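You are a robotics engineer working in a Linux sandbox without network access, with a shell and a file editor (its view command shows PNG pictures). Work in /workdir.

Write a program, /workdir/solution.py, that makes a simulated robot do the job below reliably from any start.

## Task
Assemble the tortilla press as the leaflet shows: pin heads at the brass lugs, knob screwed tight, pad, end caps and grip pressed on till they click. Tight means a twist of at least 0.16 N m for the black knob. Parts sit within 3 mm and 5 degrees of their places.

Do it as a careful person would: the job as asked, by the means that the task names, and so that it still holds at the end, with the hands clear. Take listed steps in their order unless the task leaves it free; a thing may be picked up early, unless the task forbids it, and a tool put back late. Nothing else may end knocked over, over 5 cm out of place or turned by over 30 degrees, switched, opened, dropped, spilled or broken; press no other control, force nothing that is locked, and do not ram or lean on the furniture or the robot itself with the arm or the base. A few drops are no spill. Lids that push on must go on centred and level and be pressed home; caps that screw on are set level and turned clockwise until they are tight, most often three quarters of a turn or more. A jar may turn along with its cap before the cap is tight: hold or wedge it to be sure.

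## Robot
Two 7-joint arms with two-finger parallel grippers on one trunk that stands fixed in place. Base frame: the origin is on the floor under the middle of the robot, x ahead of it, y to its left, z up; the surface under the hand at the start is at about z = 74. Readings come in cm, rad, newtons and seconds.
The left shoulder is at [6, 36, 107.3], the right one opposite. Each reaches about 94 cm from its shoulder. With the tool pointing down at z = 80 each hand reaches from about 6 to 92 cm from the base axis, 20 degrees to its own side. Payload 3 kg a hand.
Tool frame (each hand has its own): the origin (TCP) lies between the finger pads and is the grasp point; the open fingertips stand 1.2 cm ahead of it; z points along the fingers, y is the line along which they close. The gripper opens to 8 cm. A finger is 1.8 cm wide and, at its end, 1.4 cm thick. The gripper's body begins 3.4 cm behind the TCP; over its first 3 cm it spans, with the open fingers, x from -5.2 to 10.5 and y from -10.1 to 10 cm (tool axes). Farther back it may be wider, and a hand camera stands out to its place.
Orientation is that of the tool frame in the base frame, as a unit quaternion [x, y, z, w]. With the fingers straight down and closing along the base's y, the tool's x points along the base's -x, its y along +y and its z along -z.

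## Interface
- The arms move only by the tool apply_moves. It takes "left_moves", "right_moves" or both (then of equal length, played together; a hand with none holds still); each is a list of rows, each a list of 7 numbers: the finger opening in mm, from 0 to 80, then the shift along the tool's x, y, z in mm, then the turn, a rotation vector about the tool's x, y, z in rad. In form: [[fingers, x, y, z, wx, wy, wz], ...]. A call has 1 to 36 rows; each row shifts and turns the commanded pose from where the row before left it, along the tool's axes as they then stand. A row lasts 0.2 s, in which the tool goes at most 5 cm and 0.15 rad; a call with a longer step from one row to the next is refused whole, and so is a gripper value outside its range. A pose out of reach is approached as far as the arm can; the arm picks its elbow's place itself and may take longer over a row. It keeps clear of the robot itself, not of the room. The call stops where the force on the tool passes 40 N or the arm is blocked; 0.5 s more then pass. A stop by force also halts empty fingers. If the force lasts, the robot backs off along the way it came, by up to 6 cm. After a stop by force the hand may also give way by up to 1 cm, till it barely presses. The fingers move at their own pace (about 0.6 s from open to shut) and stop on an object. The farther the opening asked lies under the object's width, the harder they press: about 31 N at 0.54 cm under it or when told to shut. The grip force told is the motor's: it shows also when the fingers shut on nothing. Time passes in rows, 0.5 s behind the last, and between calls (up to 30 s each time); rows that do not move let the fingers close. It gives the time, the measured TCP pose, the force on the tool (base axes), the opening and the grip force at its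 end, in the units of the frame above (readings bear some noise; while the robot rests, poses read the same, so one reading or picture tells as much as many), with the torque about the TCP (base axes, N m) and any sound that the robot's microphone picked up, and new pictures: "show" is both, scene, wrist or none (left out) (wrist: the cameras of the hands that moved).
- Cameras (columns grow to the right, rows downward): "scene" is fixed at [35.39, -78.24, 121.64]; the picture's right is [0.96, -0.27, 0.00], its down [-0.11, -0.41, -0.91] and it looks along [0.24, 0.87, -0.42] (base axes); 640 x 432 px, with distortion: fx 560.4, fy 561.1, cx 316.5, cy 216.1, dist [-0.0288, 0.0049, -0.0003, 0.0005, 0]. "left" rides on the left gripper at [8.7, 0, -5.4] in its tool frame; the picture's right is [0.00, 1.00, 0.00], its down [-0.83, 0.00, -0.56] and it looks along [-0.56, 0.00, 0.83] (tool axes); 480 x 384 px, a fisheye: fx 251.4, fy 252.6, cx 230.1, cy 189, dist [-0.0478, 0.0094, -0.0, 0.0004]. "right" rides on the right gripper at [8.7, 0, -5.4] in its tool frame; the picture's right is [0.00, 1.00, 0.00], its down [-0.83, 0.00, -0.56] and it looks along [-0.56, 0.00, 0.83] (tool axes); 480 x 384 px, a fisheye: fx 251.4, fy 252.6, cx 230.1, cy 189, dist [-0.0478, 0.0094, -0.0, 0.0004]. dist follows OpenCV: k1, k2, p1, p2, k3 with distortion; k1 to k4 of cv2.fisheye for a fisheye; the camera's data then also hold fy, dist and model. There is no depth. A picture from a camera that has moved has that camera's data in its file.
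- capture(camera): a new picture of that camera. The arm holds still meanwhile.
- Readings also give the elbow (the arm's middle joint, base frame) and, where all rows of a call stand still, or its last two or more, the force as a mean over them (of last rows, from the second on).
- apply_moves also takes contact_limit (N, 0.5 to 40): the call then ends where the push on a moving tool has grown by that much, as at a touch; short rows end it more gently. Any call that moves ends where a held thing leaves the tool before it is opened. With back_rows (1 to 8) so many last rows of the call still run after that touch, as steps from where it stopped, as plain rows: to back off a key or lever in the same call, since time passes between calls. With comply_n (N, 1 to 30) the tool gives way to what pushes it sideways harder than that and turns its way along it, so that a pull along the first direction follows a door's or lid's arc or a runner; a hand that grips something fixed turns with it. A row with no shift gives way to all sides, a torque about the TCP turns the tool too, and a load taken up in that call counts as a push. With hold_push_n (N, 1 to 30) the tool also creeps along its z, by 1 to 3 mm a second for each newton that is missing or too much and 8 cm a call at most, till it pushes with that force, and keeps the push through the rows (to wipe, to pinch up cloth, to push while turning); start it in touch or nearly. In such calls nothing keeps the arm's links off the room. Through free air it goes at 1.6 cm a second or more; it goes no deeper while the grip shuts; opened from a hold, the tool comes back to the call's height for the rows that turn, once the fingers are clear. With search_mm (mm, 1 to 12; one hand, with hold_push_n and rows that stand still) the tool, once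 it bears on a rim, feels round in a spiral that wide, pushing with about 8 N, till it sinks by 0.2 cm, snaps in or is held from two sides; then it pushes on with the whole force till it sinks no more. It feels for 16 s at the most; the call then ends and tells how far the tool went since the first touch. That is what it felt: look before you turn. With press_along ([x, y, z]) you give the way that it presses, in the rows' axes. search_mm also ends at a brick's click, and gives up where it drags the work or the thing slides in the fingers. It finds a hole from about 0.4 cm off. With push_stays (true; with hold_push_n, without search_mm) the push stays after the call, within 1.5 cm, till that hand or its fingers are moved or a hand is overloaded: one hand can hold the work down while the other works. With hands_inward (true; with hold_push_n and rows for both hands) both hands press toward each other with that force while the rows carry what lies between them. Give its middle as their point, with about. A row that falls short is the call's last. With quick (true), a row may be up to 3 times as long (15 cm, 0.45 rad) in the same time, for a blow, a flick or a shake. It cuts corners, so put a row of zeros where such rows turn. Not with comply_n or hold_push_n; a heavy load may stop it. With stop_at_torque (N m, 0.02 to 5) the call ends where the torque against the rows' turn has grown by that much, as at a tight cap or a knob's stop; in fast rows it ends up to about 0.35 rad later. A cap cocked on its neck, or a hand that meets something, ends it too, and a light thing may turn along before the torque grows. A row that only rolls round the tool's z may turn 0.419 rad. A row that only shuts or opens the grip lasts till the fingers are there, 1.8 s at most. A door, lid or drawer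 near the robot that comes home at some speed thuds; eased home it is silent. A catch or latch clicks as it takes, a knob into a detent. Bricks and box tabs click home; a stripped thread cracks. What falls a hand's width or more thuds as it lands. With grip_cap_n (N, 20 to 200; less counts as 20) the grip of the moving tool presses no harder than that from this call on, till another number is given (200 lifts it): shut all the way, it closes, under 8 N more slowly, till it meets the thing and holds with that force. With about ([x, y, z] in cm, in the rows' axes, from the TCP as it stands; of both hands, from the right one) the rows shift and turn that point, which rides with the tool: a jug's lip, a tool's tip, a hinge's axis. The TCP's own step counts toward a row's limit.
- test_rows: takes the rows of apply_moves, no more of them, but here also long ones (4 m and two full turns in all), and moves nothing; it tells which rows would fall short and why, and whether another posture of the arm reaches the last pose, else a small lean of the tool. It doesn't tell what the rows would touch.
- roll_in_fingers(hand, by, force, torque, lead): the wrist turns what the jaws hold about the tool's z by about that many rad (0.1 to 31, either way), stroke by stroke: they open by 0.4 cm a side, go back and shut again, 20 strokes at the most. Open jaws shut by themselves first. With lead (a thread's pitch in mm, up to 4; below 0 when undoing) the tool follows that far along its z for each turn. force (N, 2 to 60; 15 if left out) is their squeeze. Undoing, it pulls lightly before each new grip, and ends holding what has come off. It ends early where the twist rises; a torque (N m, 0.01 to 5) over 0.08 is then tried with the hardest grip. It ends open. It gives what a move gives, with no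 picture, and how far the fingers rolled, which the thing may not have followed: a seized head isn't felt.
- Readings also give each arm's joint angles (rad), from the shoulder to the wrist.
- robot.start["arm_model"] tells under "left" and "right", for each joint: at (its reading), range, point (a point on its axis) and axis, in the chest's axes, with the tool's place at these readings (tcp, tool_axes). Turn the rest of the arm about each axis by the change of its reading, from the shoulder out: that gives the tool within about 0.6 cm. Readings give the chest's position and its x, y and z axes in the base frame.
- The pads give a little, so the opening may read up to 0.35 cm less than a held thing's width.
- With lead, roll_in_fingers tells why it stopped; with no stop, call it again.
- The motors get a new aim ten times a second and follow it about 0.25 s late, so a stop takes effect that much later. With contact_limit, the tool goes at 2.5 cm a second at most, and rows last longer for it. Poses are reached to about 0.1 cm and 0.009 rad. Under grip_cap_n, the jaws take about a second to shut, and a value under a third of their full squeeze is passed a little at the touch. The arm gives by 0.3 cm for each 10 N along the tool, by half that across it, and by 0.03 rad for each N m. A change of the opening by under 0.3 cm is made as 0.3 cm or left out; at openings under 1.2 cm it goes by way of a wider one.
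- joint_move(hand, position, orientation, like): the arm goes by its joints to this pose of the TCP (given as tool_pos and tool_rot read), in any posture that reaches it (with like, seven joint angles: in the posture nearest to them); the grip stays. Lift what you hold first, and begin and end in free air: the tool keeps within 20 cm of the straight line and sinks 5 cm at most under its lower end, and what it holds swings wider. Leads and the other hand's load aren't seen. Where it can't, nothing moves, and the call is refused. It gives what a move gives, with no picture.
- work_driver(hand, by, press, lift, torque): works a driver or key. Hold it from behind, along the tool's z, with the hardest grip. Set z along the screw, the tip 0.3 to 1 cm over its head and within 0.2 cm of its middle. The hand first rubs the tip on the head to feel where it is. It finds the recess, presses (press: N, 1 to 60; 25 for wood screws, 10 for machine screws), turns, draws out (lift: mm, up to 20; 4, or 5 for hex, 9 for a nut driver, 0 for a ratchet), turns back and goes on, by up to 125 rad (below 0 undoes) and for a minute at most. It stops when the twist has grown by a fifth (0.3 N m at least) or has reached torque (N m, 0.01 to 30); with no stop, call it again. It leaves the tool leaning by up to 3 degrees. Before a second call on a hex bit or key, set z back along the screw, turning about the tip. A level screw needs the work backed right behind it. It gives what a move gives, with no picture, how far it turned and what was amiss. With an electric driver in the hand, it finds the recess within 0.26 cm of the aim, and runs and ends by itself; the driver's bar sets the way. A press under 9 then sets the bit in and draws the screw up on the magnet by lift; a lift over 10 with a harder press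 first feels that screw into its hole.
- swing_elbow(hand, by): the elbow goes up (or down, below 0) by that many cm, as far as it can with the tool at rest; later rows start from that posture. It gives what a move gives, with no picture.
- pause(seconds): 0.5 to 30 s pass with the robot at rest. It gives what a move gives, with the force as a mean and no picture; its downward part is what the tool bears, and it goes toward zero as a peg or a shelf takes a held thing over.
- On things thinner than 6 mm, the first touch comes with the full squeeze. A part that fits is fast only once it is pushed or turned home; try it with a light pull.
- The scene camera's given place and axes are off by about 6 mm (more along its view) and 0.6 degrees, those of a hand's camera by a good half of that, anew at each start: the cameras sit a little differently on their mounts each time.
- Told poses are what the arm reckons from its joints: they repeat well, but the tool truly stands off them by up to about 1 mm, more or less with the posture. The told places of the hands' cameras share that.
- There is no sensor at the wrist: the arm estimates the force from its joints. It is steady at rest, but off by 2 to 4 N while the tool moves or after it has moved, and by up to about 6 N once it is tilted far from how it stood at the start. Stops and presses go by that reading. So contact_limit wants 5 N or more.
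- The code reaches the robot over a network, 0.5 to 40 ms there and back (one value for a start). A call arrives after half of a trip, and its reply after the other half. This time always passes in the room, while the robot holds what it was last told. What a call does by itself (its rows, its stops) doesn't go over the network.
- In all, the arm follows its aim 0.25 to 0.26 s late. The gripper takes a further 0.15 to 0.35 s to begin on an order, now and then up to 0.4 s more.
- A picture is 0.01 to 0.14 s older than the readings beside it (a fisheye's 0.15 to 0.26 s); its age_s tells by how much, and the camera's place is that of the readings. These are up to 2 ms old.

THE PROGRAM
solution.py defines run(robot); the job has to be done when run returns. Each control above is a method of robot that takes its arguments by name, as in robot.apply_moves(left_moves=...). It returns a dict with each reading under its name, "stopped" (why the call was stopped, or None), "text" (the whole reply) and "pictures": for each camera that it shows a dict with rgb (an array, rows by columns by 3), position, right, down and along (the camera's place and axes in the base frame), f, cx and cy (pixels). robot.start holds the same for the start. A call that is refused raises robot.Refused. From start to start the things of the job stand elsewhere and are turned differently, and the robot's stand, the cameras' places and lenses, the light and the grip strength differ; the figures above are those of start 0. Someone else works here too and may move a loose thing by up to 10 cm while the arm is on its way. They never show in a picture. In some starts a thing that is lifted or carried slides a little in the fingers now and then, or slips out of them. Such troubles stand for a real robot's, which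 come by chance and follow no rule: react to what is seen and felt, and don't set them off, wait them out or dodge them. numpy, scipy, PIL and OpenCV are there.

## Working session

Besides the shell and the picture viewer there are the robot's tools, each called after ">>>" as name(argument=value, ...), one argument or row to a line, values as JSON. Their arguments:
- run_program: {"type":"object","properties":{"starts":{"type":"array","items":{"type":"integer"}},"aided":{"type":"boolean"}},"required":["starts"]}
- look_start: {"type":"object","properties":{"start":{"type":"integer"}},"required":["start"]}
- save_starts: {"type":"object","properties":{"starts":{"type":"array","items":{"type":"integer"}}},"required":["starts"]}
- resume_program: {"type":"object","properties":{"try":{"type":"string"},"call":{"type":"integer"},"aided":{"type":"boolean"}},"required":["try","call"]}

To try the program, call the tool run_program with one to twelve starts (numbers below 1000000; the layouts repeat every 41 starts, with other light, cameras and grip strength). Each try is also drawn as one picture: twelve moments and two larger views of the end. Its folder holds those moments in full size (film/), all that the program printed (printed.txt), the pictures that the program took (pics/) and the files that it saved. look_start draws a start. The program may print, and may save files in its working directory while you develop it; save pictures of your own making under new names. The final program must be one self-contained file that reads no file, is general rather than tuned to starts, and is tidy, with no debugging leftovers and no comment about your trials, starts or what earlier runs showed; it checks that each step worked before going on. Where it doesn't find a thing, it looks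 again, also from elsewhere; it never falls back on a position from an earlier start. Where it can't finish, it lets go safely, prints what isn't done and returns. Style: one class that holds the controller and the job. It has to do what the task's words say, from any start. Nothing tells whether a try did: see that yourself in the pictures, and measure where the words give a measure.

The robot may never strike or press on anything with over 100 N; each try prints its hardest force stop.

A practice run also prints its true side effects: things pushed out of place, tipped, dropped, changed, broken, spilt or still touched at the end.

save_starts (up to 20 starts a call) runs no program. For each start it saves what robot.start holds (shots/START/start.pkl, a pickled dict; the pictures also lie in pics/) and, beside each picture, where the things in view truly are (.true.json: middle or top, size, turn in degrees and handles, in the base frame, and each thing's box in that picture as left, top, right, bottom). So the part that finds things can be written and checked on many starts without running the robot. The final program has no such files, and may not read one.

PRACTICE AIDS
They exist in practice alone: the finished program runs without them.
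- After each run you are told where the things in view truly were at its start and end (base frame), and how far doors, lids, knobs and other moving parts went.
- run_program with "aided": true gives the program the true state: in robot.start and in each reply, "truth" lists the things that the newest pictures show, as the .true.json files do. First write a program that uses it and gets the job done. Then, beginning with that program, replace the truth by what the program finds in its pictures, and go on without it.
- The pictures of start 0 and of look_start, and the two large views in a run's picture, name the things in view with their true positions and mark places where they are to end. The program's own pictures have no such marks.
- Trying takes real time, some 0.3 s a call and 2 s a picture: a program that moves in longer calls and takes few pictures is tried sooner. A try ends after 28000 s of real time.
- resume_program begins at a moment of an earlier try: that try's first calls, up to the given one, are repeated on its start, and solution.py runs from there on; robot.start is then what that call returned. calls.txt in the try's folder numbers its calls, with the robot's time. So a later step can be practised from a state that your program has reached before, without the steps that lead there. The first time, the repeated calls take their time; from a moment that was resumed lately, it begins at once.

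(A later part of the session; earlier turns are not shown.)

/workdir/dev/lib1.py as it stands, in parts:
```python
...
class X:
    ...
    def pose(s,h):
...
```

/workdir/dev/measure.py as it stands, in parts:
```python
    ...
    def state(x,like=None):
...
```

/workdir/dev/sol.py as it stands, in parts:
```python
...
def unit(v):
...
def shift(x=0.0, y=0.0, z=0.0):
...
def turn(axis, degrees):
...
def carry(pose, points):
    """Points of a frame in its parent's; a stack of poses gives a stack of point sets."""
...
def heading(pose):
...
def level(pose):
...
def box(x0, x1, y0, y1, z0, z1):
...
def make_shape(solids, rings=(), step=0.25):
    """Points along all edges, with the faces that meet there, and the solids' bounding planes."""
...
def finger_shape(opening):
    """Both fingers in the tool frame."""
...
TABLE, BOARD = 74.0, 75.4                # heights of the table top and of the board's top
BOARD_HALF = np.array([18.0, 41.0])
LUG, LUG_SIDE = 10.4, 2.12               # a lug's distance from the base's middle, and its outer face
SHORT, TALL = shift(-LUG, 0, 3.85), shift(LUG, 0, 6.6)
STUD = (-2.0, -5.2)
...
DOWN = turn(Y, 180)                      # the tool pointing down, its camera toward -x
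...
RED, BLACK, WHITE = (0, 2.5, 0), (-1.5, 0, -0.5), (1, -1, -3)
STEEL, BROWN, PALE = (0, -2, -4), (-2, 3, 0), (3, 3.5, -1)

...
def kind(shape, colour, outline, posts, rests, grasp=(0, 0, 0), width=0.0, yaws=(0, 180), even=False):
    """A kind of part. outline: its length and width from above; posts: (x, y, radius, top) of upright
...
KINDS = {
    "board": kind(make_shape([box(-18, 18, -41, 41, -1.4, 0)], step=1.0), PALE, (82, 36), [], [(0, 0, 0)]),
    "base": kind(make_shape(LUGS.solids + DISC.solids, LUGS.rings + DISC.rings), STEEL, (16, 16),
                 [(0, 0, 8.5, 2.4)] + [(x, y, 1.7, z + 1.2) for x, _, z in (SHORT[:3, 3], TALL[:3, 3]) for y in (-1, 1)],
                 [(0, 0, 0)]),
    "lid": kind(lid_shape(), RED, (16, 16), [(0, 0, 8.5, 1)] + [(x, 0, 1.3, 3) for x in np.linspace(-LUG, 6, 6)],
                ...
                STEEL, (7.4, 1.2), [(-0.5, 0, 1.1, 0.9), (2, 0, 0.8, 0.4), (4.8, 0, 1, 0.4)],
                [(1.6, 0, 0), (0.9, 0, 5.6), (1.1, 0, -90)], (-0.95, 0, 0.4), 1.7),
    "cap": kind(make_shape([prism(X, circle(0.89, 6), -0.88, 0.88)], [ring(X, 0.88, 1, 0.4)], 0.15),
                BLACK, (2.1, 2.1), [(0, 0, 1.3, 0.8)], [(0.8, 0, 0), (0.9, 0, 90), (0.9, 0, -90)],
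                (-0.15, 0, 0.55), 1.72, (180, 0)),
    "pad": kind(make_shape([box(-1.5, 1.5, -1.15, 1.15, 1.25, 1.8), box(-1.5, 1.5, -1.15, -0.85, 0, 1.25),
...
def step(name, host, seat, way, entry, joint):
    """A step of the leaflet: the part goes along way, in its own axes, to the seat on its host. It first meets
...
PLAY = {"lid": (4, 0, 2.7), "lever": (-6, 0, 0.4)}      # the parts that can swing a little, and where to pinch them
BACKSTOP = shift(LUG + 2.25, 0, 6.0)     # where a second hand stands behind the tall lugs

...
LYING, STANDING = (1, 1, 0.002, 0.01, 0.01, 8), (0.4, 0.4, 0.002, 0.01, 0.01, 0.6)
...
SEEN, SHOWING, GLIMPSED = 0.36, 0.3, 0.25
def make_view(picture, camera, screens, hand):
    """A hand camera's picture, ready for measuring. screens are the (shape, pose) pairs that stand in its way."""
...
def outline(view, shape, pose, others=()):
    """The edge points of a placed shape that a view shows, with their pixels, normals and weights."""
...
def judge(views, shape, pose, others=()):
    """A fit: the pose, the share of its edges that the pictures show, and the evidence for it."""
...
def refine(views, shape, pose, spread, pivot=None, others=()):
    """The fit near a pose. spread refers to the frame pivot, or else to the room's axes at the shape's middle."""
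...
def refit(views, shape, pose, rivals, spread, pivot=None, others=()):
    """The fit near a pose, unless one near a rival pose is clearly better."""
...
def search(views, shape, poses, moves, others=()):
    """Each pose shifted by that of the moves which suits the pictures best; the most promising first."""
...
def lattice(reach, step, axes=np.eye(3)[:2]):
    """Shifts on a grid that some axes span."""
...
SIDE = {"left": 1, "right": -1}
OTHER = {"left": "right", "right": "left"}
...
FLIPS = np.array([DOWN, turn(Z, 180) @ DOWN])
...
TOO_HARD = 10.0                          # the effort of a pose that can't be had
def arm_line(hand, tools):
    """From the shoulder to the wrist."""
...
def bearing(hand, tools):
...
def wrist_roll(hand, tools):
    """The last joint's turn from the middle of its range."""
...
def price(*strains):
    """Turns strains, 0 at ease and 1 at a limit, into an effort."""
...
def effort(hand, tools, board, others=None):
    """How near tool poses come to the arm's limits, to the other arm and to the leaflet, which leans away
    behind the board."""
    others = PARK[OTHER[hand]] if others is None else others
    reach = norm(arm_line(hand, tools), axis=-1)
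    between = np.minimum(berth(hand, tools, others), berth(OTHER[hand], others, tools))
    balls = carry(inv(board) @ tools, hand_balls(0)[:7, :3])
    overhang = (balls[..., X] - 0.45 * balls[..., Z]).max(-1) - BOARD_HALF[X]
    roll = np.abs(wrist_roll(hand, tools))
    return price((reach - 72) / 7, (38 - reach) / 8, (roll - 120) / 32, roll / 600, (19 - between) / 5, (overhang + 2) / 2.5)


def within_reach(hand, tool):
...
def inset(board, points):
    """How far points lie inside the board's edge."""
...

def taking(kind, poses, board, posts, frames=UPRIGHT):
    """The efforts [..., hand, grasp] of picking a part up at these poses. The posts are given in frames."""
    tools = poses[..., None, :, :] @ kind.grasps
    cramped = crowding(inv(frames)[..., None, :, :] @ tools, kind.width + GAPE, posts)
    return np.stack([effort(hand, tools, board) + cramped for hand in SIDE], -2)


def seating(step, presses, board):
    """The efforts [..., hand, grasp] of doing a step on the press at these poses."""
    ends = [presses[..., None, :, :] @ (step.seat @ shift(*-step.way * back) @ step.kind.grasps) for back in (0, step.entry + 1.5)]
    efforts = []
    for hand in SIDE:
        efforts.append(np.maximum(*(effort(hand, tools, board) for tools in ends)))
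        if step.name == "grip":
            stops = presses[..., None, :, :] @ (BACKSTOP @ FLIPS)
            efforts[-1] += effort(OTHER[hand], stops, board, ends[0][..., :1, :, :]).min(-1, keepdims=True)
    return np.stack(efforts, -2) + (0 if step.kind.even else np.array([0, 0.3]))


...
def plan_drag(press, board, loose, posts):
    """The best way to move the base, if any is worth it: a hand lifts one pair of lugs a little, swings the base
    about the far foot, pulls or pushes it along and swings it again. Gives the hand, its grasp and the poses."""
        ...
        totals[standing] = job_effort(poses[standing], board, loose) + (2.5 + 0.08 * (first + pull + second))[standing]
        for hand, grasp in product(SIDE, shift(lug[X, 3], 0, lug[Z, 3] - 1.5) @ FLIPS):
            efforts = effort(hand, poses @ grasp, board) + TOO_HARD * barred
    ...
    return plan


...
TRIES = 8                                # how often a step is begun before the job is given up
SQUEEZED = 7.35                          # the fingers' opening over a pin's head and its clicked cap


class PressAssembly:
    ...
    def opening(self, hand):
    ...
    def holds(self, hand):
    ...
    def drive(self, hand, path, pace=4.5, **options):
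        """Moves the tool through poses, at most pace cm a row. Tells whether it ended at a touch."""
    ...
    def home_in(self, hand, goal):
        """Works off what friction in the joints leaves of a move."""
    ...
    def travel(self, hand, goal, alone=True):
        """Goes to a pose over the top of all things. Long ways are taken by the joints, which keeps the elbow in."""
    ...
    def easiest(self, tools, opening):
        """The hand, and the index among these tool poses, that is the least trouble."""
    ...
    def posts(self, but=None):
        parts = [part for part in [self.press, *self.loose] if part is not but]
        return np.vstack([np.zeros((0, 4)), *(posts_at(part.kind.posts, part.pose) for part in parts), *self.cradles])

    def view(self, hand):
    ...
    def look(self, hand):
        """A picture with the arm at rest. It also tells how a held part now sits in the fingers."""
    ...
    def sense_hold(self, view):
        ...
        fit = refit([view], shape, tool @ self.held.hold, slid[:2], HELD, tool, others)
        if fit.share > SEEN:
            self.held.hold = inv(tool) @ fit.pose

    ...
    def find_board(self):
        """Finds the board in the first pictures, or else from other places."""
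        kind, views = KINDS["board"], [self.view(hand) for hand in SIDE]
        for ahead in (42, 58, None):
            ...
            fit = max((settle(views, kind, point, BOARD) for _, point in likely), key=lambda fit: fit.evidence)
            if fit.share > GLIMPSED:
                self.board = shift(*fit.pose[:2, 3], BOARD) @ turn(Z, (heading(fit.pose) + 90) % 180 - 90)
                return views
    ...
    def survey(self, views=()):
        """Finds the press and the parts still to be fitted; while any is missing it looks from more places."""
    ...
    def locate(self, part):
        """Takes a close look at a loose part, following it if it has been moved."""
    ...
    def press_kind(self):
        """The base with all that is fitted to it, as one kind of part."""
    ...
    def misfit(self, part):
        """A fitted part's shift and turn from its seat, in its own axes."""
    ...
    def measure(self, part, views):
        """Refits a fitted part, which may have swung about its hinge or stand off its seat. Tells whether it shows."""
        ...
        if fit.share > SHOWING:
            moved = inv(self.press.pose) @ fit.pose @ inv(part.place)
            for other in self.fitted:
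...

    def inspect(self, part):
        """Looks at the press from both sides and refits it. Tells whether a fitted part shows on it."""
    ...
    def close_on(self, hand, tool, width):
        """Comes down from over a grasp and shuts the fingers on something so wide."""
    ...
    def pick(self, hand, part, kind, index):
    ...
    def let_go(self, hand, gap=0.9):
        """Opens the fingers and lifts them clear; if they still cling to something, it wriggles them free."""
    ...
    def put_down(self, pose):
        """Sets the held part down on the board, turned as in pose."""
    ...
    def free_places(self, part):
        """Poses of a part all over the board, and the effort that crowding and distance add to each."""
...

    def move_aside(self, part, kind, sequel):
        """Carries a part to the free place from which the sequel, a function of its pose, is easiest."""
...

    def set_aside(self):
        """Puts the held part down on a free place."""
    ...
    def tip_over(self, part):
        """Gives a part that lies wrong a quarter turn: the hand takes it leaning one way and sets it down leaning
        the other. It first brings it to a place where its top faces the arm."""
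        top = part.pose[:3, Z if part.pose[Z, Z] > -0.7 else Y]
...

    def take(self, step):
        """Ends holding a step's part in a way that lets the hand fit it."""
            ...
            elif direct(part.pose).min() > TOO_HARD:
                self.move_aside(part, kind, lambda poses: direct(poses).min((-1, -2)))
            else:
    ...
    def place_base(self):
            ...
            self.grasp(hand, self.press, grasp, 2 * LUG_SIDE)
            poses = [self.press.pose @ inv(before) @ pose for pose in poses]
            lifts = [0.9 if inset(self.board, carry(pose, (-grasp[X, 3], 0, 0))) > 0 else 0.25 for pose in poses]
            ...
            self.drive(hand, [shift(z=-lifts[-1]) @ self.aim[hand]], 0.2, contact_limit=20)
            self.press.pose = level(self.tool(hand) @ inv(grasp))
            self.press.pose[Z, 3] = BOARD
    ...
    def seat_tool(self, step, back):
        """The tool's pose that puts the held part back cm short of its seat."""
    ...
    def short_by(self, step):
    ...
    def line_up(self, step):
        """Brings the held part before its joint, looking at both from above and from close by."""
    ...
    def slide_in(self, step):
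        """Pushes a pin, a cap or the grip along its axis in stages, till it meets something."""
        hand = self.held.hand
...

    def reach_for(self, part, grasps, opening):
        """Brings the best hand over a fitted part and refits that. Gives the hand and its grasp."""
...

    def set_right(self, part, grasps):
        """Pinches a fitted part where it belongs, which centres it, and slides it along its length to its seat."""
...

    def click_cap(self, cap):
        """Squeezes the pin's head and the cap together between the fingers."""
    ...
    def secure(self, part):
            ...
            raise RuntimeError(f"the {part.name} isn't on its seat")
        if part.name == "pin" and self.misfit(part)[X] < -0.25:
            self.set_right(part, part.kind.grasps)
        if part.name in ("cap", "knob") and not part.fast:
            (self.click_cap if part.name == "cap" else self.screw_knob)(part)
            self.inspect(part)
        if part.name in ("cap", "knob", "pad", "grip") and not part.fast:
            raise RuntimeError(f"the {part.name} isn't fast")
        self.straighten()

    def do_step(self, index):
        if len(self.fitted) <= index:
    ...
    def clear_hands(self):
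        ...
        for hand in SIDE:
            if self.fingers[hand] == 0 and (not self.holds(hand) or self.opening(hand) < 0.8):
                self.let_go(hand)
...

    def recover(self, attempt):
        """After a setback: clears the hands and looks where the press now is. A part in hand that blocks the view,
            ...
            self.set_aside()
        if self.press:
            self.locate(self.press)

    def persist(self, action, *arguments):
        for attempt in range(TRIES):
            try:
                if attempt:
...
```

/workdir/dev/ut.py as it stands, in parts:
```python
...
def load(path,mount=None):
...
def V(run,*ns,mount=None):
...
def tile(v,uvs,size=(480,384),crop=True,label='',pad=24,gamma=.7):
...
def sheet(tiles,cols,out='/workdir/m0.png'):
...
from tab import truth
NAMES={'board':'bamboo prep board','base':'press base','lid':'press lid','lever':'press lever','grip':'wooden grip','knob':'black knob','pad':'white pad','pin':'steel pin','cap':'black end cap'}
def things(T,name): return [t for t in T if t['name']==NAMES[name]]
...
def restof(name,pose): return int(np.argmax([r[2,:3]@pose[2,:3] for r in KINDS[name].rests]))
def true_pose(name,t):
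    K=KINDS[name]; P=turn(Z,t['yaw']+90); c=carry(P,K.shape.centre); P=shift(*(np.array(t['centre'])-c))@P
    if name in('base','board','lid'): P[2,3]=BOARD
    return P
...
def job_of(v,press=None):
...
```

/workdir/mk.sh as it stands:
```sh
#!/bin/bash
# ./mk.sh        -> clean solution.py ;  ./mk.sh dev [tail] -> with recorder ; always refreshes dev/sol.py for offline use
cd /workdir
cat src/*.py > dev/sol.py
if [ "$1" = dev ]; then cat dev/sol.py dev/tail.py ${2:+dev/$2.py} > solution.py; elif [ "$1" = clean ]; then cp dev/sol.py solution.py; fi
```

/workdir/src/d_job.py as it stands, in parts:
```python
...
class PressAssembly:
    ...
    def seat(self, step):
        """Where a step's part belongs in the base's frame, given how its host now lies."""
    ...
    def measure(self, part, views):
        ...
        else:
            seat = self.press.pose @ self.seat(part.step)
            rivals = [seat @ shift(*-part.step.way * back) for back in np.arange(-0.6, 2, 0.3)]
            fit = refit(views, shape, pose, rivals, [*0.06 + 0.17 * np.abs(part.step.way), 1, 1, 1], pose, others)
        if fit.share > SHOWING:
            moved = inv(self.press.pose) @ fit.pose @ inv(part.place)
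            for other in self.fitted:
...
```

```bash
cd /workdir; cat > dev/q5.py <<'E'
from ut import *
import re
def told(p):
    M=np.eye(4); M[:3]=np.column_stack([p[k] for k in ("right","down","along","position")]); return M
tiles=[]
for run,src,n in (('029_start3','026_3',33),('030_start38','026_38',30)):
    v0=V(src,n)[0]; rel=inv(v0.tool)@told(v0.pic)
    backs=[float(x) for x in re.findall(r'back (-?[\d.]+)',open(f'runs/{run}/printed.txt').read())]
    fs=sorted(glob.glob(f'runs/{run}/pics/*_right.json'))[1:]
    res=[]
    for k,f in enumerate(fs):
        p=json.load(open(f)); p['rgb']=cv2.imread(f[:-4]+'png')[...,::-1].copy()
        tool=told(p)@inv(rel); U,_,W=np.linalg.svd(tool[:3,:3]); tool[:3,:3]=U@W
        v=make_view(p,tool@v0.state['mount'],[(finger_shape(1.75),tool),(KINDS['cap'].shape,tool@v0.state['held'][2])],'right'); v.rgb=p['rgb']; v.name=f[-14:-11]
        j=job_of(v0); pin=j.fitted[1]; pin.place=pin.step.seat
        ok=j.measure(pin,[v]); sh=judge([v],pin.kind.shape,j.press.pose@pin.place,[(KINDS['base'].shape,j.press.pose),(KINDS['lid'].shape,j.press.pose@j.fitted[0].place)]).share
        res.append((j.misfit(pin)[0],sh))
        if k in (1,3,11): tiles.append(tile(v,[outline(v,pin.kind.shape,j.press.pose@pin.place,[(KINDS['base'].shape,j.press.pose)]).pixels],size=(420,340),pad=60,label='%.2f'%sh))
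    print(run)
    print(' | '.join('%.2f: %.2f(%.2f) %.2f(%.2f)'%(b,*res[2*i],*res[2*i+1]) for i,b in enumerate(backs)))
sheet(tiles,3)
E
./py dev/q5.py
```

```text
029_start3
0.70: -0.01(0.62) -0.69(0.69) | 0.00: -0.01(0.37) -0.03(0.66) | 0.00: -0.00(0.62) -0.03(0.64) | 0.10: 0.02(0.63) -0.08(0.68) | 0.29: 0.01(0.62) -0.32(0.68) | 1.01: 0.07(0.63) 0.00(0.12) | 0.31: 0.09(0.39) -0.24(0.67) | 0.02: 0.09(0.34) 0.02(0.63) | 0.16: 0.10(0.60) -0.03(0.62) | 0.19: -0.02(0.43) -0.10(0.68) | 1.36: 0.12(0.63) -1.15(0.65) | 0.22: 0.13(0.36) 0.00(0.21) | 0.09: 0.11(0.35) 0.00(0.22) | 0.22: 0.10(0.33) -0.19(0.69) | 1.14: -0.00(0.41) -1.02(0.64) | 1.36: 0.12(0.59) -1.22(0.65) | 1.36: 0.02(0.42) -1.18(0.61) | 0.94: 0.13(0.60) -0.84(0.64) | 1.14: 0.00(0.14) -0.97(0.67) | 1.14: 0.12(0.30) -0.95(0.66)
030_start38
0.85: -0.02(0.56) -0.84(0.57) | 0.14: 0.08(0.50) 0.00(0.16) | 0.07: 0.00(0.12) 0.00(0.16) | 0.07: 0.00(0.17) 0.00(0.16) | 0.99: 0.00(0.14) 0.00(0.08) | 0.71: 0.05(0.33) 0.00(0.09) | 0.42: 0.40(0.31) 0.00(0.10) | 0.14: 0.42(0.30) 0.05(0.53) | 0.42: 0.00(0.15) -0.17(0.63) | 0.99: 0.21(0.48) -0.74(0.57) | 1.20: 0.21(0.46) 0.00(0.05) | 0.28: 0.00(0.12) 0.00(0.13) | 0.42: 0.00(0.13) 0.00(0.13) | 0.99: 0.00(0.17) -0.74(0.52) | 1.13: 0.21(0.47) -0.98(0.33) | 1.27: 0.00(0.11) 0.00(0.09) | 1.27: 0.00(0.12) -1.08(0.36) | 1.34: 0.00(0.10) 0.00(0.07) | 1.27: 0.23(0.35) -1.14(0.50) | 1.27: 0.25(0.37) 0.00(0.14)
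```

View /workdir/m0.png

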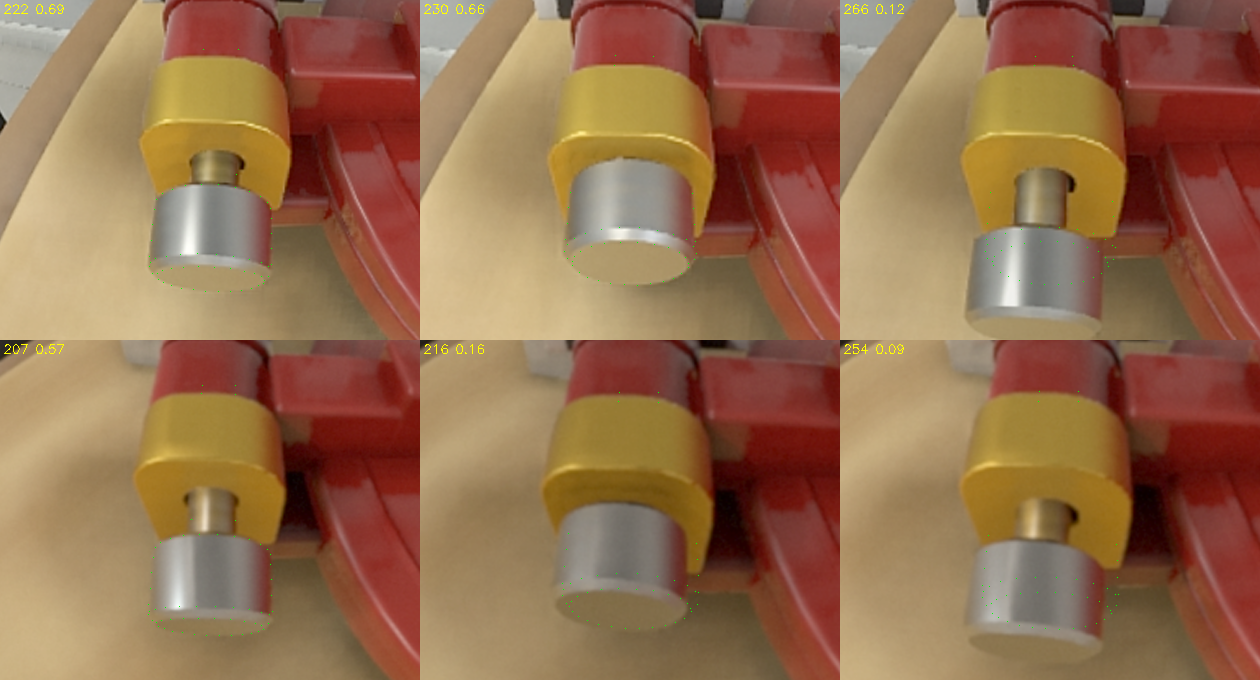

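```bash
cd /workdir; python3 - <<'E'
p='src/d_job.py'; s=open(p).read()
old=s[s.index("            seat = self.press.pose @ self.seat(part.step)\n            rivals = [seat"):s.index("        if fit.share > SHOWING:\n            moved")]
new='''            seat, way = self.press.pose @ self.seat(part.step), part.step.way
            drawn = [seat @ shift(*-way * back) for back in np.arange(-0.5, 2.1, 0.5)]
            rivals = search(views, shape, drawn, lattice(0.25, 0.05, (seat[:3, :3] * (0.55 + 0.45 * np.abs(way))).T), others)
            fit = refit(views, shape, pose, rivals[:3], [*0.06 + 0.17 * np.abs(way), 1, 1, 1], pose, others)
'''
s=s.replace(old,new); open(p,'w').write(s)
E
./mk.sh lib; time ./py dev/q5.py
```

```text
029_start3
0.70: -0.01(0.62) -0.68(0.68) | 0.00: 0.00(0.58) -0.03(0.66) | 0.00: -0.00(0.62) -0.03(0.64) | 0.10: 0.02(0.63) -0.08(0.68) | 0.29: 0.01(0.62) -0.31(0.69) | 1.01: 0.07(0.63) -0.93(0.65) | 0.31: 0.10(0.54) -0.23(0.67) | 0.02: 0.10(0.49) 0.02(0.63) | 0.16: 0.10(0.60) -0.03(0.62) | 0.19: 0.14(0.56) -0.10(0.68) | 1.36: 0.12(0.63) -1.14(0.64) | 0.22: 0.15(0.57) -0.09(0.66) | 0.09: 0.12(0.43) -0.15(0.59) | 0.22: 0.12(0.47) -0.21(0.68) | 1.14: 0.15(0.55) -1.00(0.63) | 1.36: 0.12(0.59) -1.20(0.65) | 1.36: 0.17(0.54) -1.17(0.62) | 0.94: 0.13(0.60) -0.81(0.64) | 1.14: 0.14(0.56) -0.94(0.65) | 1.14: 0.13(0.47) -0.93(0.65)
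030_start38
0.85: -0.02(0.56) -0.84(0.57) | 0.14: 0.08(0.50) -0.10(0.49) | 0.07: 0.21(0.52) 0.10(0.41) | 0.07: 0.21(0.49) 0.14(0.51) | 0.99: 0.20(0.46) -0.75(0.57) | 0.71: 0.20(0.48) -0.49(0.51) | 0.42: 0.20(0.43) -0.20(0.48) | 0.14: 0.21(0.44) 0.05(0.53) | 0.42: 0.23(0.49) -0.16(0.62) | 0.99: 0.21(0.48) -0.74(0.57) | 1.20: 0.23(0.48) -1.00(0.51) | 0.28: 0.20(0.48) -0.17(0.54) | 0.42: 0.22(0.45) -0.19(0.52) | 0.99: 0.21(0.46) -0.73(0.53) | 1.13: 0.21(0.47) -0.98(0.52) | 1.27: 0.20(0.47) -1.06(0.47) | 1.27: 0.22(0.42) -1.08(0.52) | 1.34: 0.23(0.46) -1.14(0.52) | 1.27: 0.24(0.47) -1.14(0.52) | 1.27: 0.26(0.46) -1.08(0.53)
real	0m11.891s
user	0m11.800s
sys	0m0.105s
```

```bash
cd /workdir; python3 - <<'E'
def edit(p, *pairs):
    s=open(p).read()
    for a,b in pairs:
        if isinstance(a,tuple):
            i=s.index(a[0]); j=s.index(a[1],i); s=s[:i]+b+s[j:]
        else:
            assert s.count(a)==1,(s.count(a),a); s=s.replace(a,b)
    open(p,'w').write(s)
open('dev/ed.py','w').write('''def edit(p, *pairs):
    p='/workdir/src/'+{'a':'a_geometry','b':'b_seeing','c':'c_planning','d':'d_job'}[p]+'.py'
    s=open(p).read()
    for a,b in pairs:
        if isinstance(a,tuple):
            assert s.count(a[0])==1,(s.count(a[0]),a[0])
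            i=s.index(a[0]); j=s.index(a[1],i); s=s[:i]+b+s[j:]
        else:
            assert s.count(a)==1,(s.count(a),a); s=s.replace(a,b)
    open(p,'w').write(s)
''')
E
./py - <<'E'
from ed import edit
edit('a',
('STEEL, BROWN, PALE = (0, -2, -4), (-2, 3, 0), (3, 3.5, -1)','STEEL, BROWN = (0, -2, -4), (-2, 3, 0)'),
('''    "board": kind(make_shape([box(-18, 18, -41, 41, -1.4, 0)], step=1.0), PALE, (82, 36), [], [(0, 0, 0)]),\n''',''),
('BOARD_HALF = np.array([18.0, 41.0])\n','BOARD_HALF = np.array([18.0, 41.0])\nSLAB = make_shape([box(-18, 18, -41, 41, TABLE - BOARD, 0)], step=1.0)\n'),
('[(1.6, 0, 0), (0.9, 0, 5.6), (1.1, 0, -90)], (-0.95, 0, 0.4), 1.7)','[(1.6, 0, 0), (0.9, 0, 5.6)], (-0.95, 0, 0.62), 1.7)'),
('(-0.15, 0, 0.55), 1.72, (180, 0))','(-0.15, 0, 0.68), 1.72, (180,))'),
('''BACKSTOP =''','''BEHIND_HEAD = -9.9                       # how far before its seat a cap is when it has passed the pin's head
BACKSTOP ='''),
)
edit('c',
('''    roll = np.abs(wrist_roll(hand, tools))
    return price((reach - 72) / 7, (38 - reach) / 8, (roll - 120) / 32, roll / 600, (19 - between) / 5, (overhang + 2) / 2.5)''',
'''    roll = np.abs(wrist_roll(hand, tools))
    outward = np.degrees(np.arcsin((tools[..., :2, 2] * unit(arm_line(hand, tools)[..., :2])).sum(-1)))
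    return price((reach - 72) / 7, (38 - reach) / 8, (outward + 24 - reach) / 18, (roll - 120) / 32, roll / 600,
                 (19 - between) / 5, (overhang + 2) / 2.5)'''),
('''    ends = [presses[..., None, :, :] @ (step.seat @ shift(*-step.way * back) @ step.kind.grasps) for back in (0, step.entry + 1.5)]''',
'''    backs = BEHIND_HEAD if step.name == "cap" else 0, step.entry + 1.5
    ends = [presses[..., None, :, :] @ (step.seat @ shift(*-step.way * back) @ step.kind.grasps) for back in backs]'''),
('''    return np.stack(efforts, -2) + (0 if step.kind.even else np.array([0, 0.3]))''',
'''    return np.stack(efforts, -2) + (0 if step.kind.even else 0.3 * np.arange(len(step.kind.grasps)))'''),
('shift(lug[X, 3], 0, lug[Z, 3] - 1.5) @ FLIPS','shift(lug[X, 3], 0, lug[Z, 3] - 1.85) @ FLIPS'),
('''def taking(kind,''','''def handles(part):
    """The ways to take a part just to move it. A small one is pinched by its middle, across or along its top."""
    if part.kind.shape.radius > 3 and part.pose[Z, Z] > 0.9:
        return [part.kind]
    top, found = part.pose[:3, Z if abs(part.pose[Z, Z]) < 0.7 else Y], []
    for yaw in np.degrees(np.arctan2(top[Y], top[X])) + np.array([0, 90]):
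        frame = inv(part.pose) @ shift(*carry(part.pose, part.kind.shape.centre)) @ turn(Z, yaw)
        corners = carry(inv(frame), part.kind.shape.corners)
        hub = frame @ shift(0.25, 0, max(corners[:, Z].min() + 1.5, corners[:, Z].max() - 1.7))
        found.append(SimpleNamespace(grasps=hub @ FLIPS, width=np.ptp(corners[:, Y])))
    return found


def taking(kind,'''),
)
edit('d',
('''SQUEEZED = 7.35                          # the fingers' opening over a pin's head and its clicked cap
''','''SQUEEZED = 7.35                          # the fingers' opening over a pin's head and its clicked cap
CAP_AIMS = (0, 0.11), (0, 0.18), (0, 0.04), (0.08, 0.11), (-0.08, 0.11)     # beside and over the pin's axis
'''),
('''        parts = [part for part in [self.press, *self.loose] if part is not but]''','''        parts = [part for part in [self.press, *self.loose] if part and part is not but]'''),
(('''        kind, views = KINDS["board"]''','''            if fit.share > GLIMPSED:'''),
'''        views = [self.view(hand) for hand in SIDE]
        guesses = [shift(60, 0, BOARD) @ shift(*move) @ turn(Z, yaw) for move in lattice(24, 8) for yaw in range(-8, 9, 2)]
        for ahead in (42, 58, None):
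            likely = search(views, SLAB, guesses, lattice(4, 0.5))[:20]
            fit = max((refine(views, SLAB, pose, LYING) for pose in likely), key=lambda fit: fit.evidence)
'''),
('''            if fit.share > GLIMPSED:
                self.board = shift(*fit.pose[:2, 3], BOARD) @ turn(Z, (heading(fit.pose) + 90) % 180 - 90)''',
'''            if fit.share > SEEN:
                self.board = level(fit.pose)'''),
(('''    def move_aside(self''','''    def set_aside(self'''),
'''    def move_aside(self, part, sequel):
        """Carries a part to the free place from which the sequel, a function of its pose, is easiest."""
        (places, efforts), ways = self.free_places(part), handles(part)
        carrying = [sum(taking(way, poses, self.board, self.posts(part)) for poses in (part.pose, places)) for way in ways]
        totals = np.array(carrying) + (efforts + sequel(places))[:, None, None]
        if not totals.size or totals.min() > TOO_HARD:
            raise RuntimeError(f"no hand can take the {part.name} where it lies")
        way, place, which, index = np.unravel_index(totals.argmin(), totals.shape)
        self.pick(list(SIDE)[which], part, ways[way], index)
        self.put_down(places[place])

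'''),
(('''        the other. It first brings it to a place where its top faces the arm."""''','''    def take(self'''),
'''        the other. It first brings it to a place where the arm can lean so without turning its forearm."""
        across = handles(part)[0]
        hub = across.grasps[0] @ inv(DOWN) @ shift(z=0.2)
        leaning = SimpleNamespace(grasps=hub @ np.array([turn(Y, 45), turn(Y, -27)]) @ DOWN, width=across.width)

        def tipping(poses):
            skew = np.stack([heading(poses @ hub) - bearing(hand, poses @ hub @ DOWN) for hand in SIDE], -1)
            return taking(leaning, poses, self.board, self.posts(part)).sum(-1) + price(np.abs(np.sin(np.radians(skew))) / 0.5)
        if inset(self.board, part.pose[:3, 3]) < 3 or tipping(part.pose).min() > TOO_HARD:
            self.move_aside(part, lambda poses: tipping(poses).min(-1) * 3)
        else:
            self.pick(list(SIDE)[tipping(part.pose).argmin()], part, leaning, 0)
            self.put_down(part.pose @ leaning.grasps[1] @ inv(leaning.grasps[0]))

'''),
('self.move_aside(part, kind, lambda poses: direct','self.move_aside(part, lambda poses: direct'),
(('''            poses = [self.press.pose @ inv(before) @ pose''','''            self.press.pose = level(self.tool(hand) @ inv(grasp))'''),
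'''            path = [shift(z=0.25) @ self.press.pose @ inv(before) @ pose @ grasp for pose in poses]
            snagged = self.drive(hand, path, 0.8, contact_limit=25)
            self.drive(hand, [shift(z=-0.25) @ self.aim[hand]], 0.2, contact_limit=15)
'''),
(('''        """Pushes a pin, a cap or the grip along''','''    def reach_for(self'''),
'''        """Pushes a pin or the grip along its axis in stages, till it meets something."""
        hand = self.held.hand
        for back in [*np.arange(step.entry - 1.0, 0.8, -1.5), -0.1]:
            if self.drive(hand, [self.seat_tool(step, back)], 0.12, contact_limit=8):
                return

    def slip_on(self, step):
        """Slips a cap onto its pin. One that catches on the tip only pushes the loose pin back; then the cap's own
        back pushes the pin home again, and the hand aims a little differently."""
        hand, pin = self.held.hand, self.fitted[-1]
        for aside, up in CAP_AIMS:
            aim = shift(0, aside, -up)
            self.home_in(hand, self.seat_tool(step, step.entry + 0.3) @ aim)
            self.drive(hand, [self.seat_tool(step, -0.33) @ aim], 0.12, contact_limit=6)
            if self.measure(pin, [self.look(hand)]) and self.short_by(step) - self.misfit(pin)[X] < 0.15:
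                return
            before, behind = (self.seat_tool(step, back) for back in (step.entry + 1, BEHIND_HEAD))
            self.drive(hand, [before, shift(z=3.5) @ before, shift(z=3.5) @ behind], 1.0)
            self.drive(hand, [behind, behind @ shift(-2.3)], 0.2, contact_limit=6)
            self.drive(hand, [behind], 0.5)
            self.line_up(step)
        raise RuntimeError("the cap keeps missing its pin")

    def press_grip(self, step):
        """Slides the grip on and presses it till it clicks, while the other hand backs the press."""
        hand, clicks = self.held.hand, self.clicks
        self.slide_in(step)
        if self.short_by(step) > step.entry - 1:
            return
        helper, stops = OTHER[hand], self.press.pose @ BACKSTOP @ FLIPS
        stop = stops[effort(helper, stops, self.board, self.tool(hand)).argmin()]
        clear = shift(*self.press.pose[:3, X] * 0.7) @ stop
        self.fingers[helper] = 1.5
        self.travel(helper, shift(z=4) @ clear, alone=False)
        self.drive(helper, [clear, shift(*self.press.pose[:3, X] * -0.4) @ stop], 0.2, contact_limit=6)
        for back in np.arange(self.short_by(step) - 0.5, -3.5, -0.25):
            if self.clicks > clicks or norm(self.reading[f"{hand}_contact_force"]) > 36:
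                break
            self.drive(hand, [self.seat_tool(step, back)], 0.1)
        self.drive(helper, [clear, shift(z=5) @ clear], 1.0)

    def fit(self, step):
        """Puts the held part on its seat; backs off if it doesn't get there."""
        self.line_up(step)
        hand, part, clicks = self.held.hand, self.held.part, self.clicks
        {"lid": self.lower, "lever": self.lower, "pin": self.slide_in, "cap": self.slip_on,
         "pad": self.push_on, "knob": self.push_on, "grip": self.press_grip}[step.name](step)
        part.fast = self.clicks > clicks
        if not part.fast and (step.name in ("pad", "grip") or self.short_by(step) > 0.4):
            self.drive(hand, [self.seat_tool(step, step.entry + 1.2)], 0.4)
            raise RuntimeError(f"the {step.name} didn't go home")
        self.held, part.step, part.place = None, step, self.seat(step)
        self.fitted.append(part)
        self.press.kind = self.press_kind()
        self.let_go(hand, 0.7)

'''),
(('''    def set_right(self''','''    def click_cap(self'''),
'''    def set_right(self, part):
        """Pinches the lid or the lever where it belongs, which centres it, and slides it along its length."""
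        hand, grasp = self.reach_for(part, shift(*PLAY[part.name]) @ FLIPS, part.kind.width + 2.4)
        seat, along = self.press.pose @ part.step.seat, self.misfit(part)[X]
        self.close_on(hand, seat @ shift(along) @ grasp, part.kind.width)
        self.drive(hand, [seat @ grasp], 0.1, contact_limit=9)
        self.move_fitted(part, part.step.seat)
        self.let_go(hand)

    def straighten(self):
        """Swings the lid and the lever back onto the base's centre line."""
        for part in self.fitted:
            for _ in range(4 if part.name in PLAY else 0):
                handle = PLAY[part.name]
                if norm((carry(part.place, handle) - carry(part.step.seat, handle))[:2] * [0.7, 1]) < 0.14:
                    break
                self.set_right(part)
                self.inspect(part)

'''),
(('''            moved = inv(self.press.pose) @ fit.pose @ inv(part.place)''','''    def inspect(self'''),
'''            self.move_fitted(part, inv(self.press.pose) @ fit.pose)
        return fit.share > SHOWING

    def move_fitted(self, part, place):
        """Notes a new place of a fitted part, which takes along what sits on it."""
        moved = place @ inv(part.place)
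        for other in self.fitted:
            if other is part or other.step.host == part.name:
                other.place = moved @ other.place
        self.press.kind = self.press_kind()

'''),
(('''        if part.name == "pin" and self.misfit(part)[X] < -0.25:''','''        self.straighten()\n\n    def do_step'''),
'''        if part.name in ("cap", "knob") and not part.fast:
            (self.click_cap if part.name == "cap" else self.screw_knob)(part)
            self.inspect(part)
            if not part.fast:
                raise RuntimeError(f"the {part.name} isn't fast")
'''),
(('''            if self.fingers[hand] == 0 and (not self.holds(hand)''','''    def recover(self'''),
'''            low = self.aim[hand][Z, 3] < BOARD + 10
            if self.holds(hand) and self.opening(hand) > 0.8:
                self.drive(hand, [shift(z=4 * low) @ self.aim[hand]], 1.2)
            elif low or self.fingers[hand] == 0:
                self.let_go(hand, 0.9 if self.fingers[hand] == 0 else 0.4)

'''),
('''        if self.press:
            self.locate(self.press)

    def persist''','''        if self.press:
            self.locate(self.press)
        else:
            self.survey()

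    def persist'''),
)
E
sed -i 's/for _n in .survey locate/for _n in '"'"'slip_on survey locate/' dev/tail.py; grep -n "_n in" dev/tail.py; ./mk.sh dev; cat dev/t4.py; sed -i "s/'board':'bamboo prep board',//" /dev/null
```

```text
41:for _n in 'slip_on survey locate place_base do_step pick put_down move_aside tip_over line_up lower push_on slide_in press_grip inspect click_cap screw_knob recover set_right withdraw'.split():
from ut import *
for s in range(int(sys.argv[1]),int(sys.argv[2])):
    board,press,loose=true_world(s); t0=time.time()
    posts=np.vstack([posts_at(p.kind.posts,p.pose) for p in loose])
    line='%2d B(%.0f,%.0f) (%.0f,%.0f,%4.0f) e%5.1f'%(s,*board[:2,3],*press[:2,3],heading(press),job_effort(press,board,loose))
    for k in range(4):
        p=plan_drag(press,board,loose,posts)
        if p is None: break
        press=p[2][-1]; line+=' -> %s%s n%d (%.0f,%.0f,%4.0f) e%4.1f'%(p[0][0],'T' if p[1][0,3]>0 else 'S',len(p[2]),*press[:2,3],heading(press),job_effort(press,board,loose))
    w=list(loose); d=''
    own=np.vstack([KINDS["base"].posts] + [posts_at(st.kind.posts, st.seat) for st in STEPS if st.way[Z]])
    for st in STEPS:
        part=next(p for p in w if p.name==st.name); w=[o for o in w if o is not part]
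        take=taking(st.kind,part.pose,board,own,press); seat=seating(st,press,board); pr=pairing(st.kind,take,seat)
        h,g=np.unravel_index(pr.argmin(),pr.shape)
        d+=' '+('LR'[h]+('' if st.kind.even else str(g)) if pr.min()<10 else ('rel' if take.min()+seat.min()<10 else 'BAD'+st.name))
    print(line,'|',d,'%.0fs'%(time.time()-t0),flush=True)sed: couldn't edit /dev/null: not a regular file
```

```bash
cd /workdir; ./py - <<'E'
from ed import edit
edit('d',
('''            self.drive(hand, [self.seat_tool(step, back)], 0.1)
        self.drive(helper''','''            self.drive(hand, [self.seat_tool(step, back)], 0.1, contact_limit=40)
        self.drive(helper'''),
(('''        {"lid": self.lower''','''        self.held, part.step, part.place = None'''),
'''        try:
            {"lid": self.lower, "lever": self.lower, "pin": self.slide_in, "cap": self.slip_on,
             "pad": self.push_on, "knob": self.push_on, "grip": self.press_grip}[step.name](step)
            part.fast = self.clicks > clicks
            if not part.fast and (step.name in ("pad", "grip") or self.short_by(step) > 0.4):
                raise RuntimeError(f"the {step.name} didn't go home")
        except RuntimeError:
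            if self.held and -2.5 < self.short_by(step) < step.entry + 1:
                self.drive(hand, [self.seat_tool(step, step.entry + 1.2)], 0.4)
            raise
'''))
s=open('dev/ut.py').read()
s=s.replace("def true_pose(name,t):\n","def true_pose(name,t):\n    if name=='board': return shift(*t['centre'][:2],BOARD)@turn(Z,t['yaw']+90)\n")
open('dev/ut.py','w').write(s)
E
./mk.sh dev; (./py dev/t4.py 0 21 > /tmp/a.txt & ./py dev/t4.py 21 41 > /tmp/b.txt; wait); cat /tmp/a.txt /tmp/b.txt
```

```text
 0 B(66,5) (71,4,-177) e 69.7 -> rT n8 (59,0,-162) e 5.2 |  L0 R1 L0 R L R0 L0 rel rel 1s
 1 B(67,7) (74,6, 168) e 48.9 -> lT n11 (60,14, 138) e 3.0 |  L1 L0 L0 L L R0 L0 rel R0 1s
 2 B(71,10) (59,7,  89) e 29.3 -> lT n3 (63,8,  74) e 4.7 |  L1 R1 R0 L L R0 L0 rel R0 1s
 3 B(61,-6) (63,-6,   1) e 39.8 -> rS n5 (58,-9,  16) e 2.1 |  L0 R0 R0 R L R0 R1 R0 R0 0s
 4 B(66,7) (68,7,  -1) e 55.5 -> rS n8 (59,2,  29) e 2.5 |  L0 R1 R0 L L R0 R1 R0 R0 1s
 5 B(66,-5) (71,-2,-159) e 43.6 -> rT n11 (58,-6,-144) e 2.8 |  L0 R1 R0 R L R0 R1 R0 rel 1s
 6 B(65,-7) (70,-7, -14) e 43.6 -> rS n6 (62,-10,   1) e15.6 -> rT n5 (64,-5,  31) e 3.2 |  L0 R1 R0 L L R0 R1 R0 R0 1s
 7 B(51,-13) (43,-11,  81) e  1.4 |  R0 R1 R0 R L R0 R1 R0 R0 1s
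 8 B(66,-7) (73,-6, -13) e 55.8 -> rS n9 (61,-12,  17) e14.0 -> rT n2 (60,-9,  32) e 1.1 |  L0 R1 R0 L R R0 R1 R0 R0 1s
 9 B(55,8) (57,8,  -1) e 40.9 -> rS n7 (51,3,  29) e 3.0 |  L1 R1 R0 L L R0 R1 R0 R0 1s
10 B(66,-3) (68,-3,  -0) e 41.9 -> rS n8 (59,-8,  30) e 1.9 |  L1 R1 R0 R L R0 R1 R0 R0 1s
11 B(57,8) (60,10,   7) e 30.3 -> lT n9 (48,11,  52) e 1.2 |  L0 L0 R0 L L R0 R1 R0 R0 1s
12 B(67,-1) (61,-0, -10) e  5.3 |  L0 rel R0 L L R0 rel R0 rel 0s
13 B(61,-4) (55,-5, -20) e 19.9 -> rT n4 (55,3,  25) e 2.5 |  L1 R1 R0 L L R0 R0 R0 R0 1s
14 B(66,5) (68,6,   1) e 55.3 -> rS n8 (60,0,  31) e 2.0 |  L0 R1 R0 L L R0 R1 R0 R0 1s
15 B(70,12) (73,16, -87) e 36.2 -> lT n5 (65,17,-132) e 3.8 |  L0 L0 L0 L L R0 L0 R0 rel 1s
16 B(51,-8) (55,-3, -84) e 18.8 -> rT n2 (58,-2, -69) e 2.8 |  L0 R1 R0 R L R0 R1 R0 rel 1s
17 B(66,5) (68,5,  -0) e 54.9 -> rS n13 (57,1,  45) e 1.2 |  L0 R1 R0 L L R0 R1 R0 R0 1s
18 B(57,5) (57,10,-167) e 15.4 -> lS n8 (49,1, 133) e 0.9 |  L1 L0 L0 L L R0 R1 R0 R0 1s
19 B(60,-3) (64,-2, -11) e 40.4 -> lS n8 (58,7, -41) e 2.3 |  L0 L0 R0 R L R0 L0 R0 rel 1s
20 B(72,4) (80,1, 178) e106.8 -> lT n11 (65,6, 148) e29.9 -> lS n5 (60,-0, 103) e 4.8 |  L1 R1 R0 L L R0 L0 R0 R0 1s
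21 B(61,-1) (65,2, 180) e 42.2 -> rT n7 (59,-3,-150) e 3.1 |  L0 R1 R0 R L R0 L0 R0 rel 1s
22 B(65,-4) (74,-6, 168) e 77.7 -> rT n10 (60,-8,-162) e16.4 -> rS n4 (56,-5,-132) e 2.8 |  L0 R1 R0 L L R1 R1 R0 rel 1s
23 B(61,-2) (63,-2,   1) e 29.0 -> rS n9 (57,-5,  31) e 1.1 |  L0 R1 R0 R L R0 R1 R0 R0 1s
24 B(60,9) (66,12, 130) e 41.8 -> lS n9 (50,7,  55) e 1.2 |  L1 R1 R0 L L R0 R1 R0 R0 1s
25 B(65,6) (67,6,  -0) e 54.7 -> rS n13 (56,2,  45) e 1.2 |  L0 R1 R0 L L R0 R1 R0 R0 1s
26 B(62,4) (64,2, 177) e 54.2 -> lS n5 (60,8,-138) e 2.2 |  L0 L0 L0 R L R0 L0 R0 rel 1s
27 B(60,-3) (62,-3,  -0) e 28.4 -> rT n8 (51,4,  45) e 0.8 |  L0 L0 R0 R L R0 R1 R0 R0 1s
28 B(62,0) (64,0,  -2) e 41.1 -> rS n6 (56,-4,  13) e 3.1 |  L0 rel R0 R L R0 R1 R0 R0 1s
29 B(60,1) (56,-0,-168) e  3.8 |  L1 L0 L0 R L R0 L0 rel rel 0s
30 B(56,6) (53,7,-176) e 14.1 -> lT n5 (57,14, 139) e 1.3 |  L1 L0 L0 L L R0 L0 R0 R0 1s
31 B(66,-6) (68,-6,  -0) e 41.5 -> rS n8 (59,-11,  30) e 2.1 |  L0 R1 R0 R L R0 R1 R0 R0 1s
32 B(50,-3) (59,-5, 176) e 62.2 -> lT n9 (53,3, 131) e 2.4 |  L1 R1 L0 L L R0 R1 R0 R0 1s
33 B(67,-5) (73,-1,-110) e 35.1 -> rT n9 (60,-6,-140) e 2.7 |  L0 R1 R0 L L R1 R1 R0 rel 1s
34 B(57,12) (54,11,  13) e 27.2 -> lT n5 (49,13,  43) e 1.5 |  L0 L0 R0 L L R0 R1 R0 R0 1s
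35 B(67,-9) (69,-9,   1) e 42.9 -> rS n13 (59,-13,  46) e 1.5 |  L0 R1 R0 R L R0 R1 R0 R0 1s
36 B(66,4) (58,2,  -9) e 19.3 -> lS n7 (65,5, -24) e 6.2 |  L0 L0 R0 L L R0 L0 rel rel 0s
37 B(56,3) (61,7,-170) e 41.4 -> lS n4 (60,13,-140) e 2.6 |  L0 L0 L0 L L R0 L0 R0 rel 1s
38 B(57,-6) (59,-6,   1) e 41.0 -> rT n5 (58,1,  46) e 2.1 |  L1 R1 R0 R L R0 R1 R0 R0 1s
39 B(67,9) (62,6,  -6) e 43.9 -> lT n4 (60,13,  39) e16.4 -> rS n6 (57,5,  54) e 2.7 |  L1 R1 R0 L L R0 R1 R0 R0 1s
40 B(67,14) (70,15, -88) e 26.6 -> lT n4 (65,15,-118) e 3.0 |  L1 L0 L0 L L R1 R1 R0 rel 1s
```

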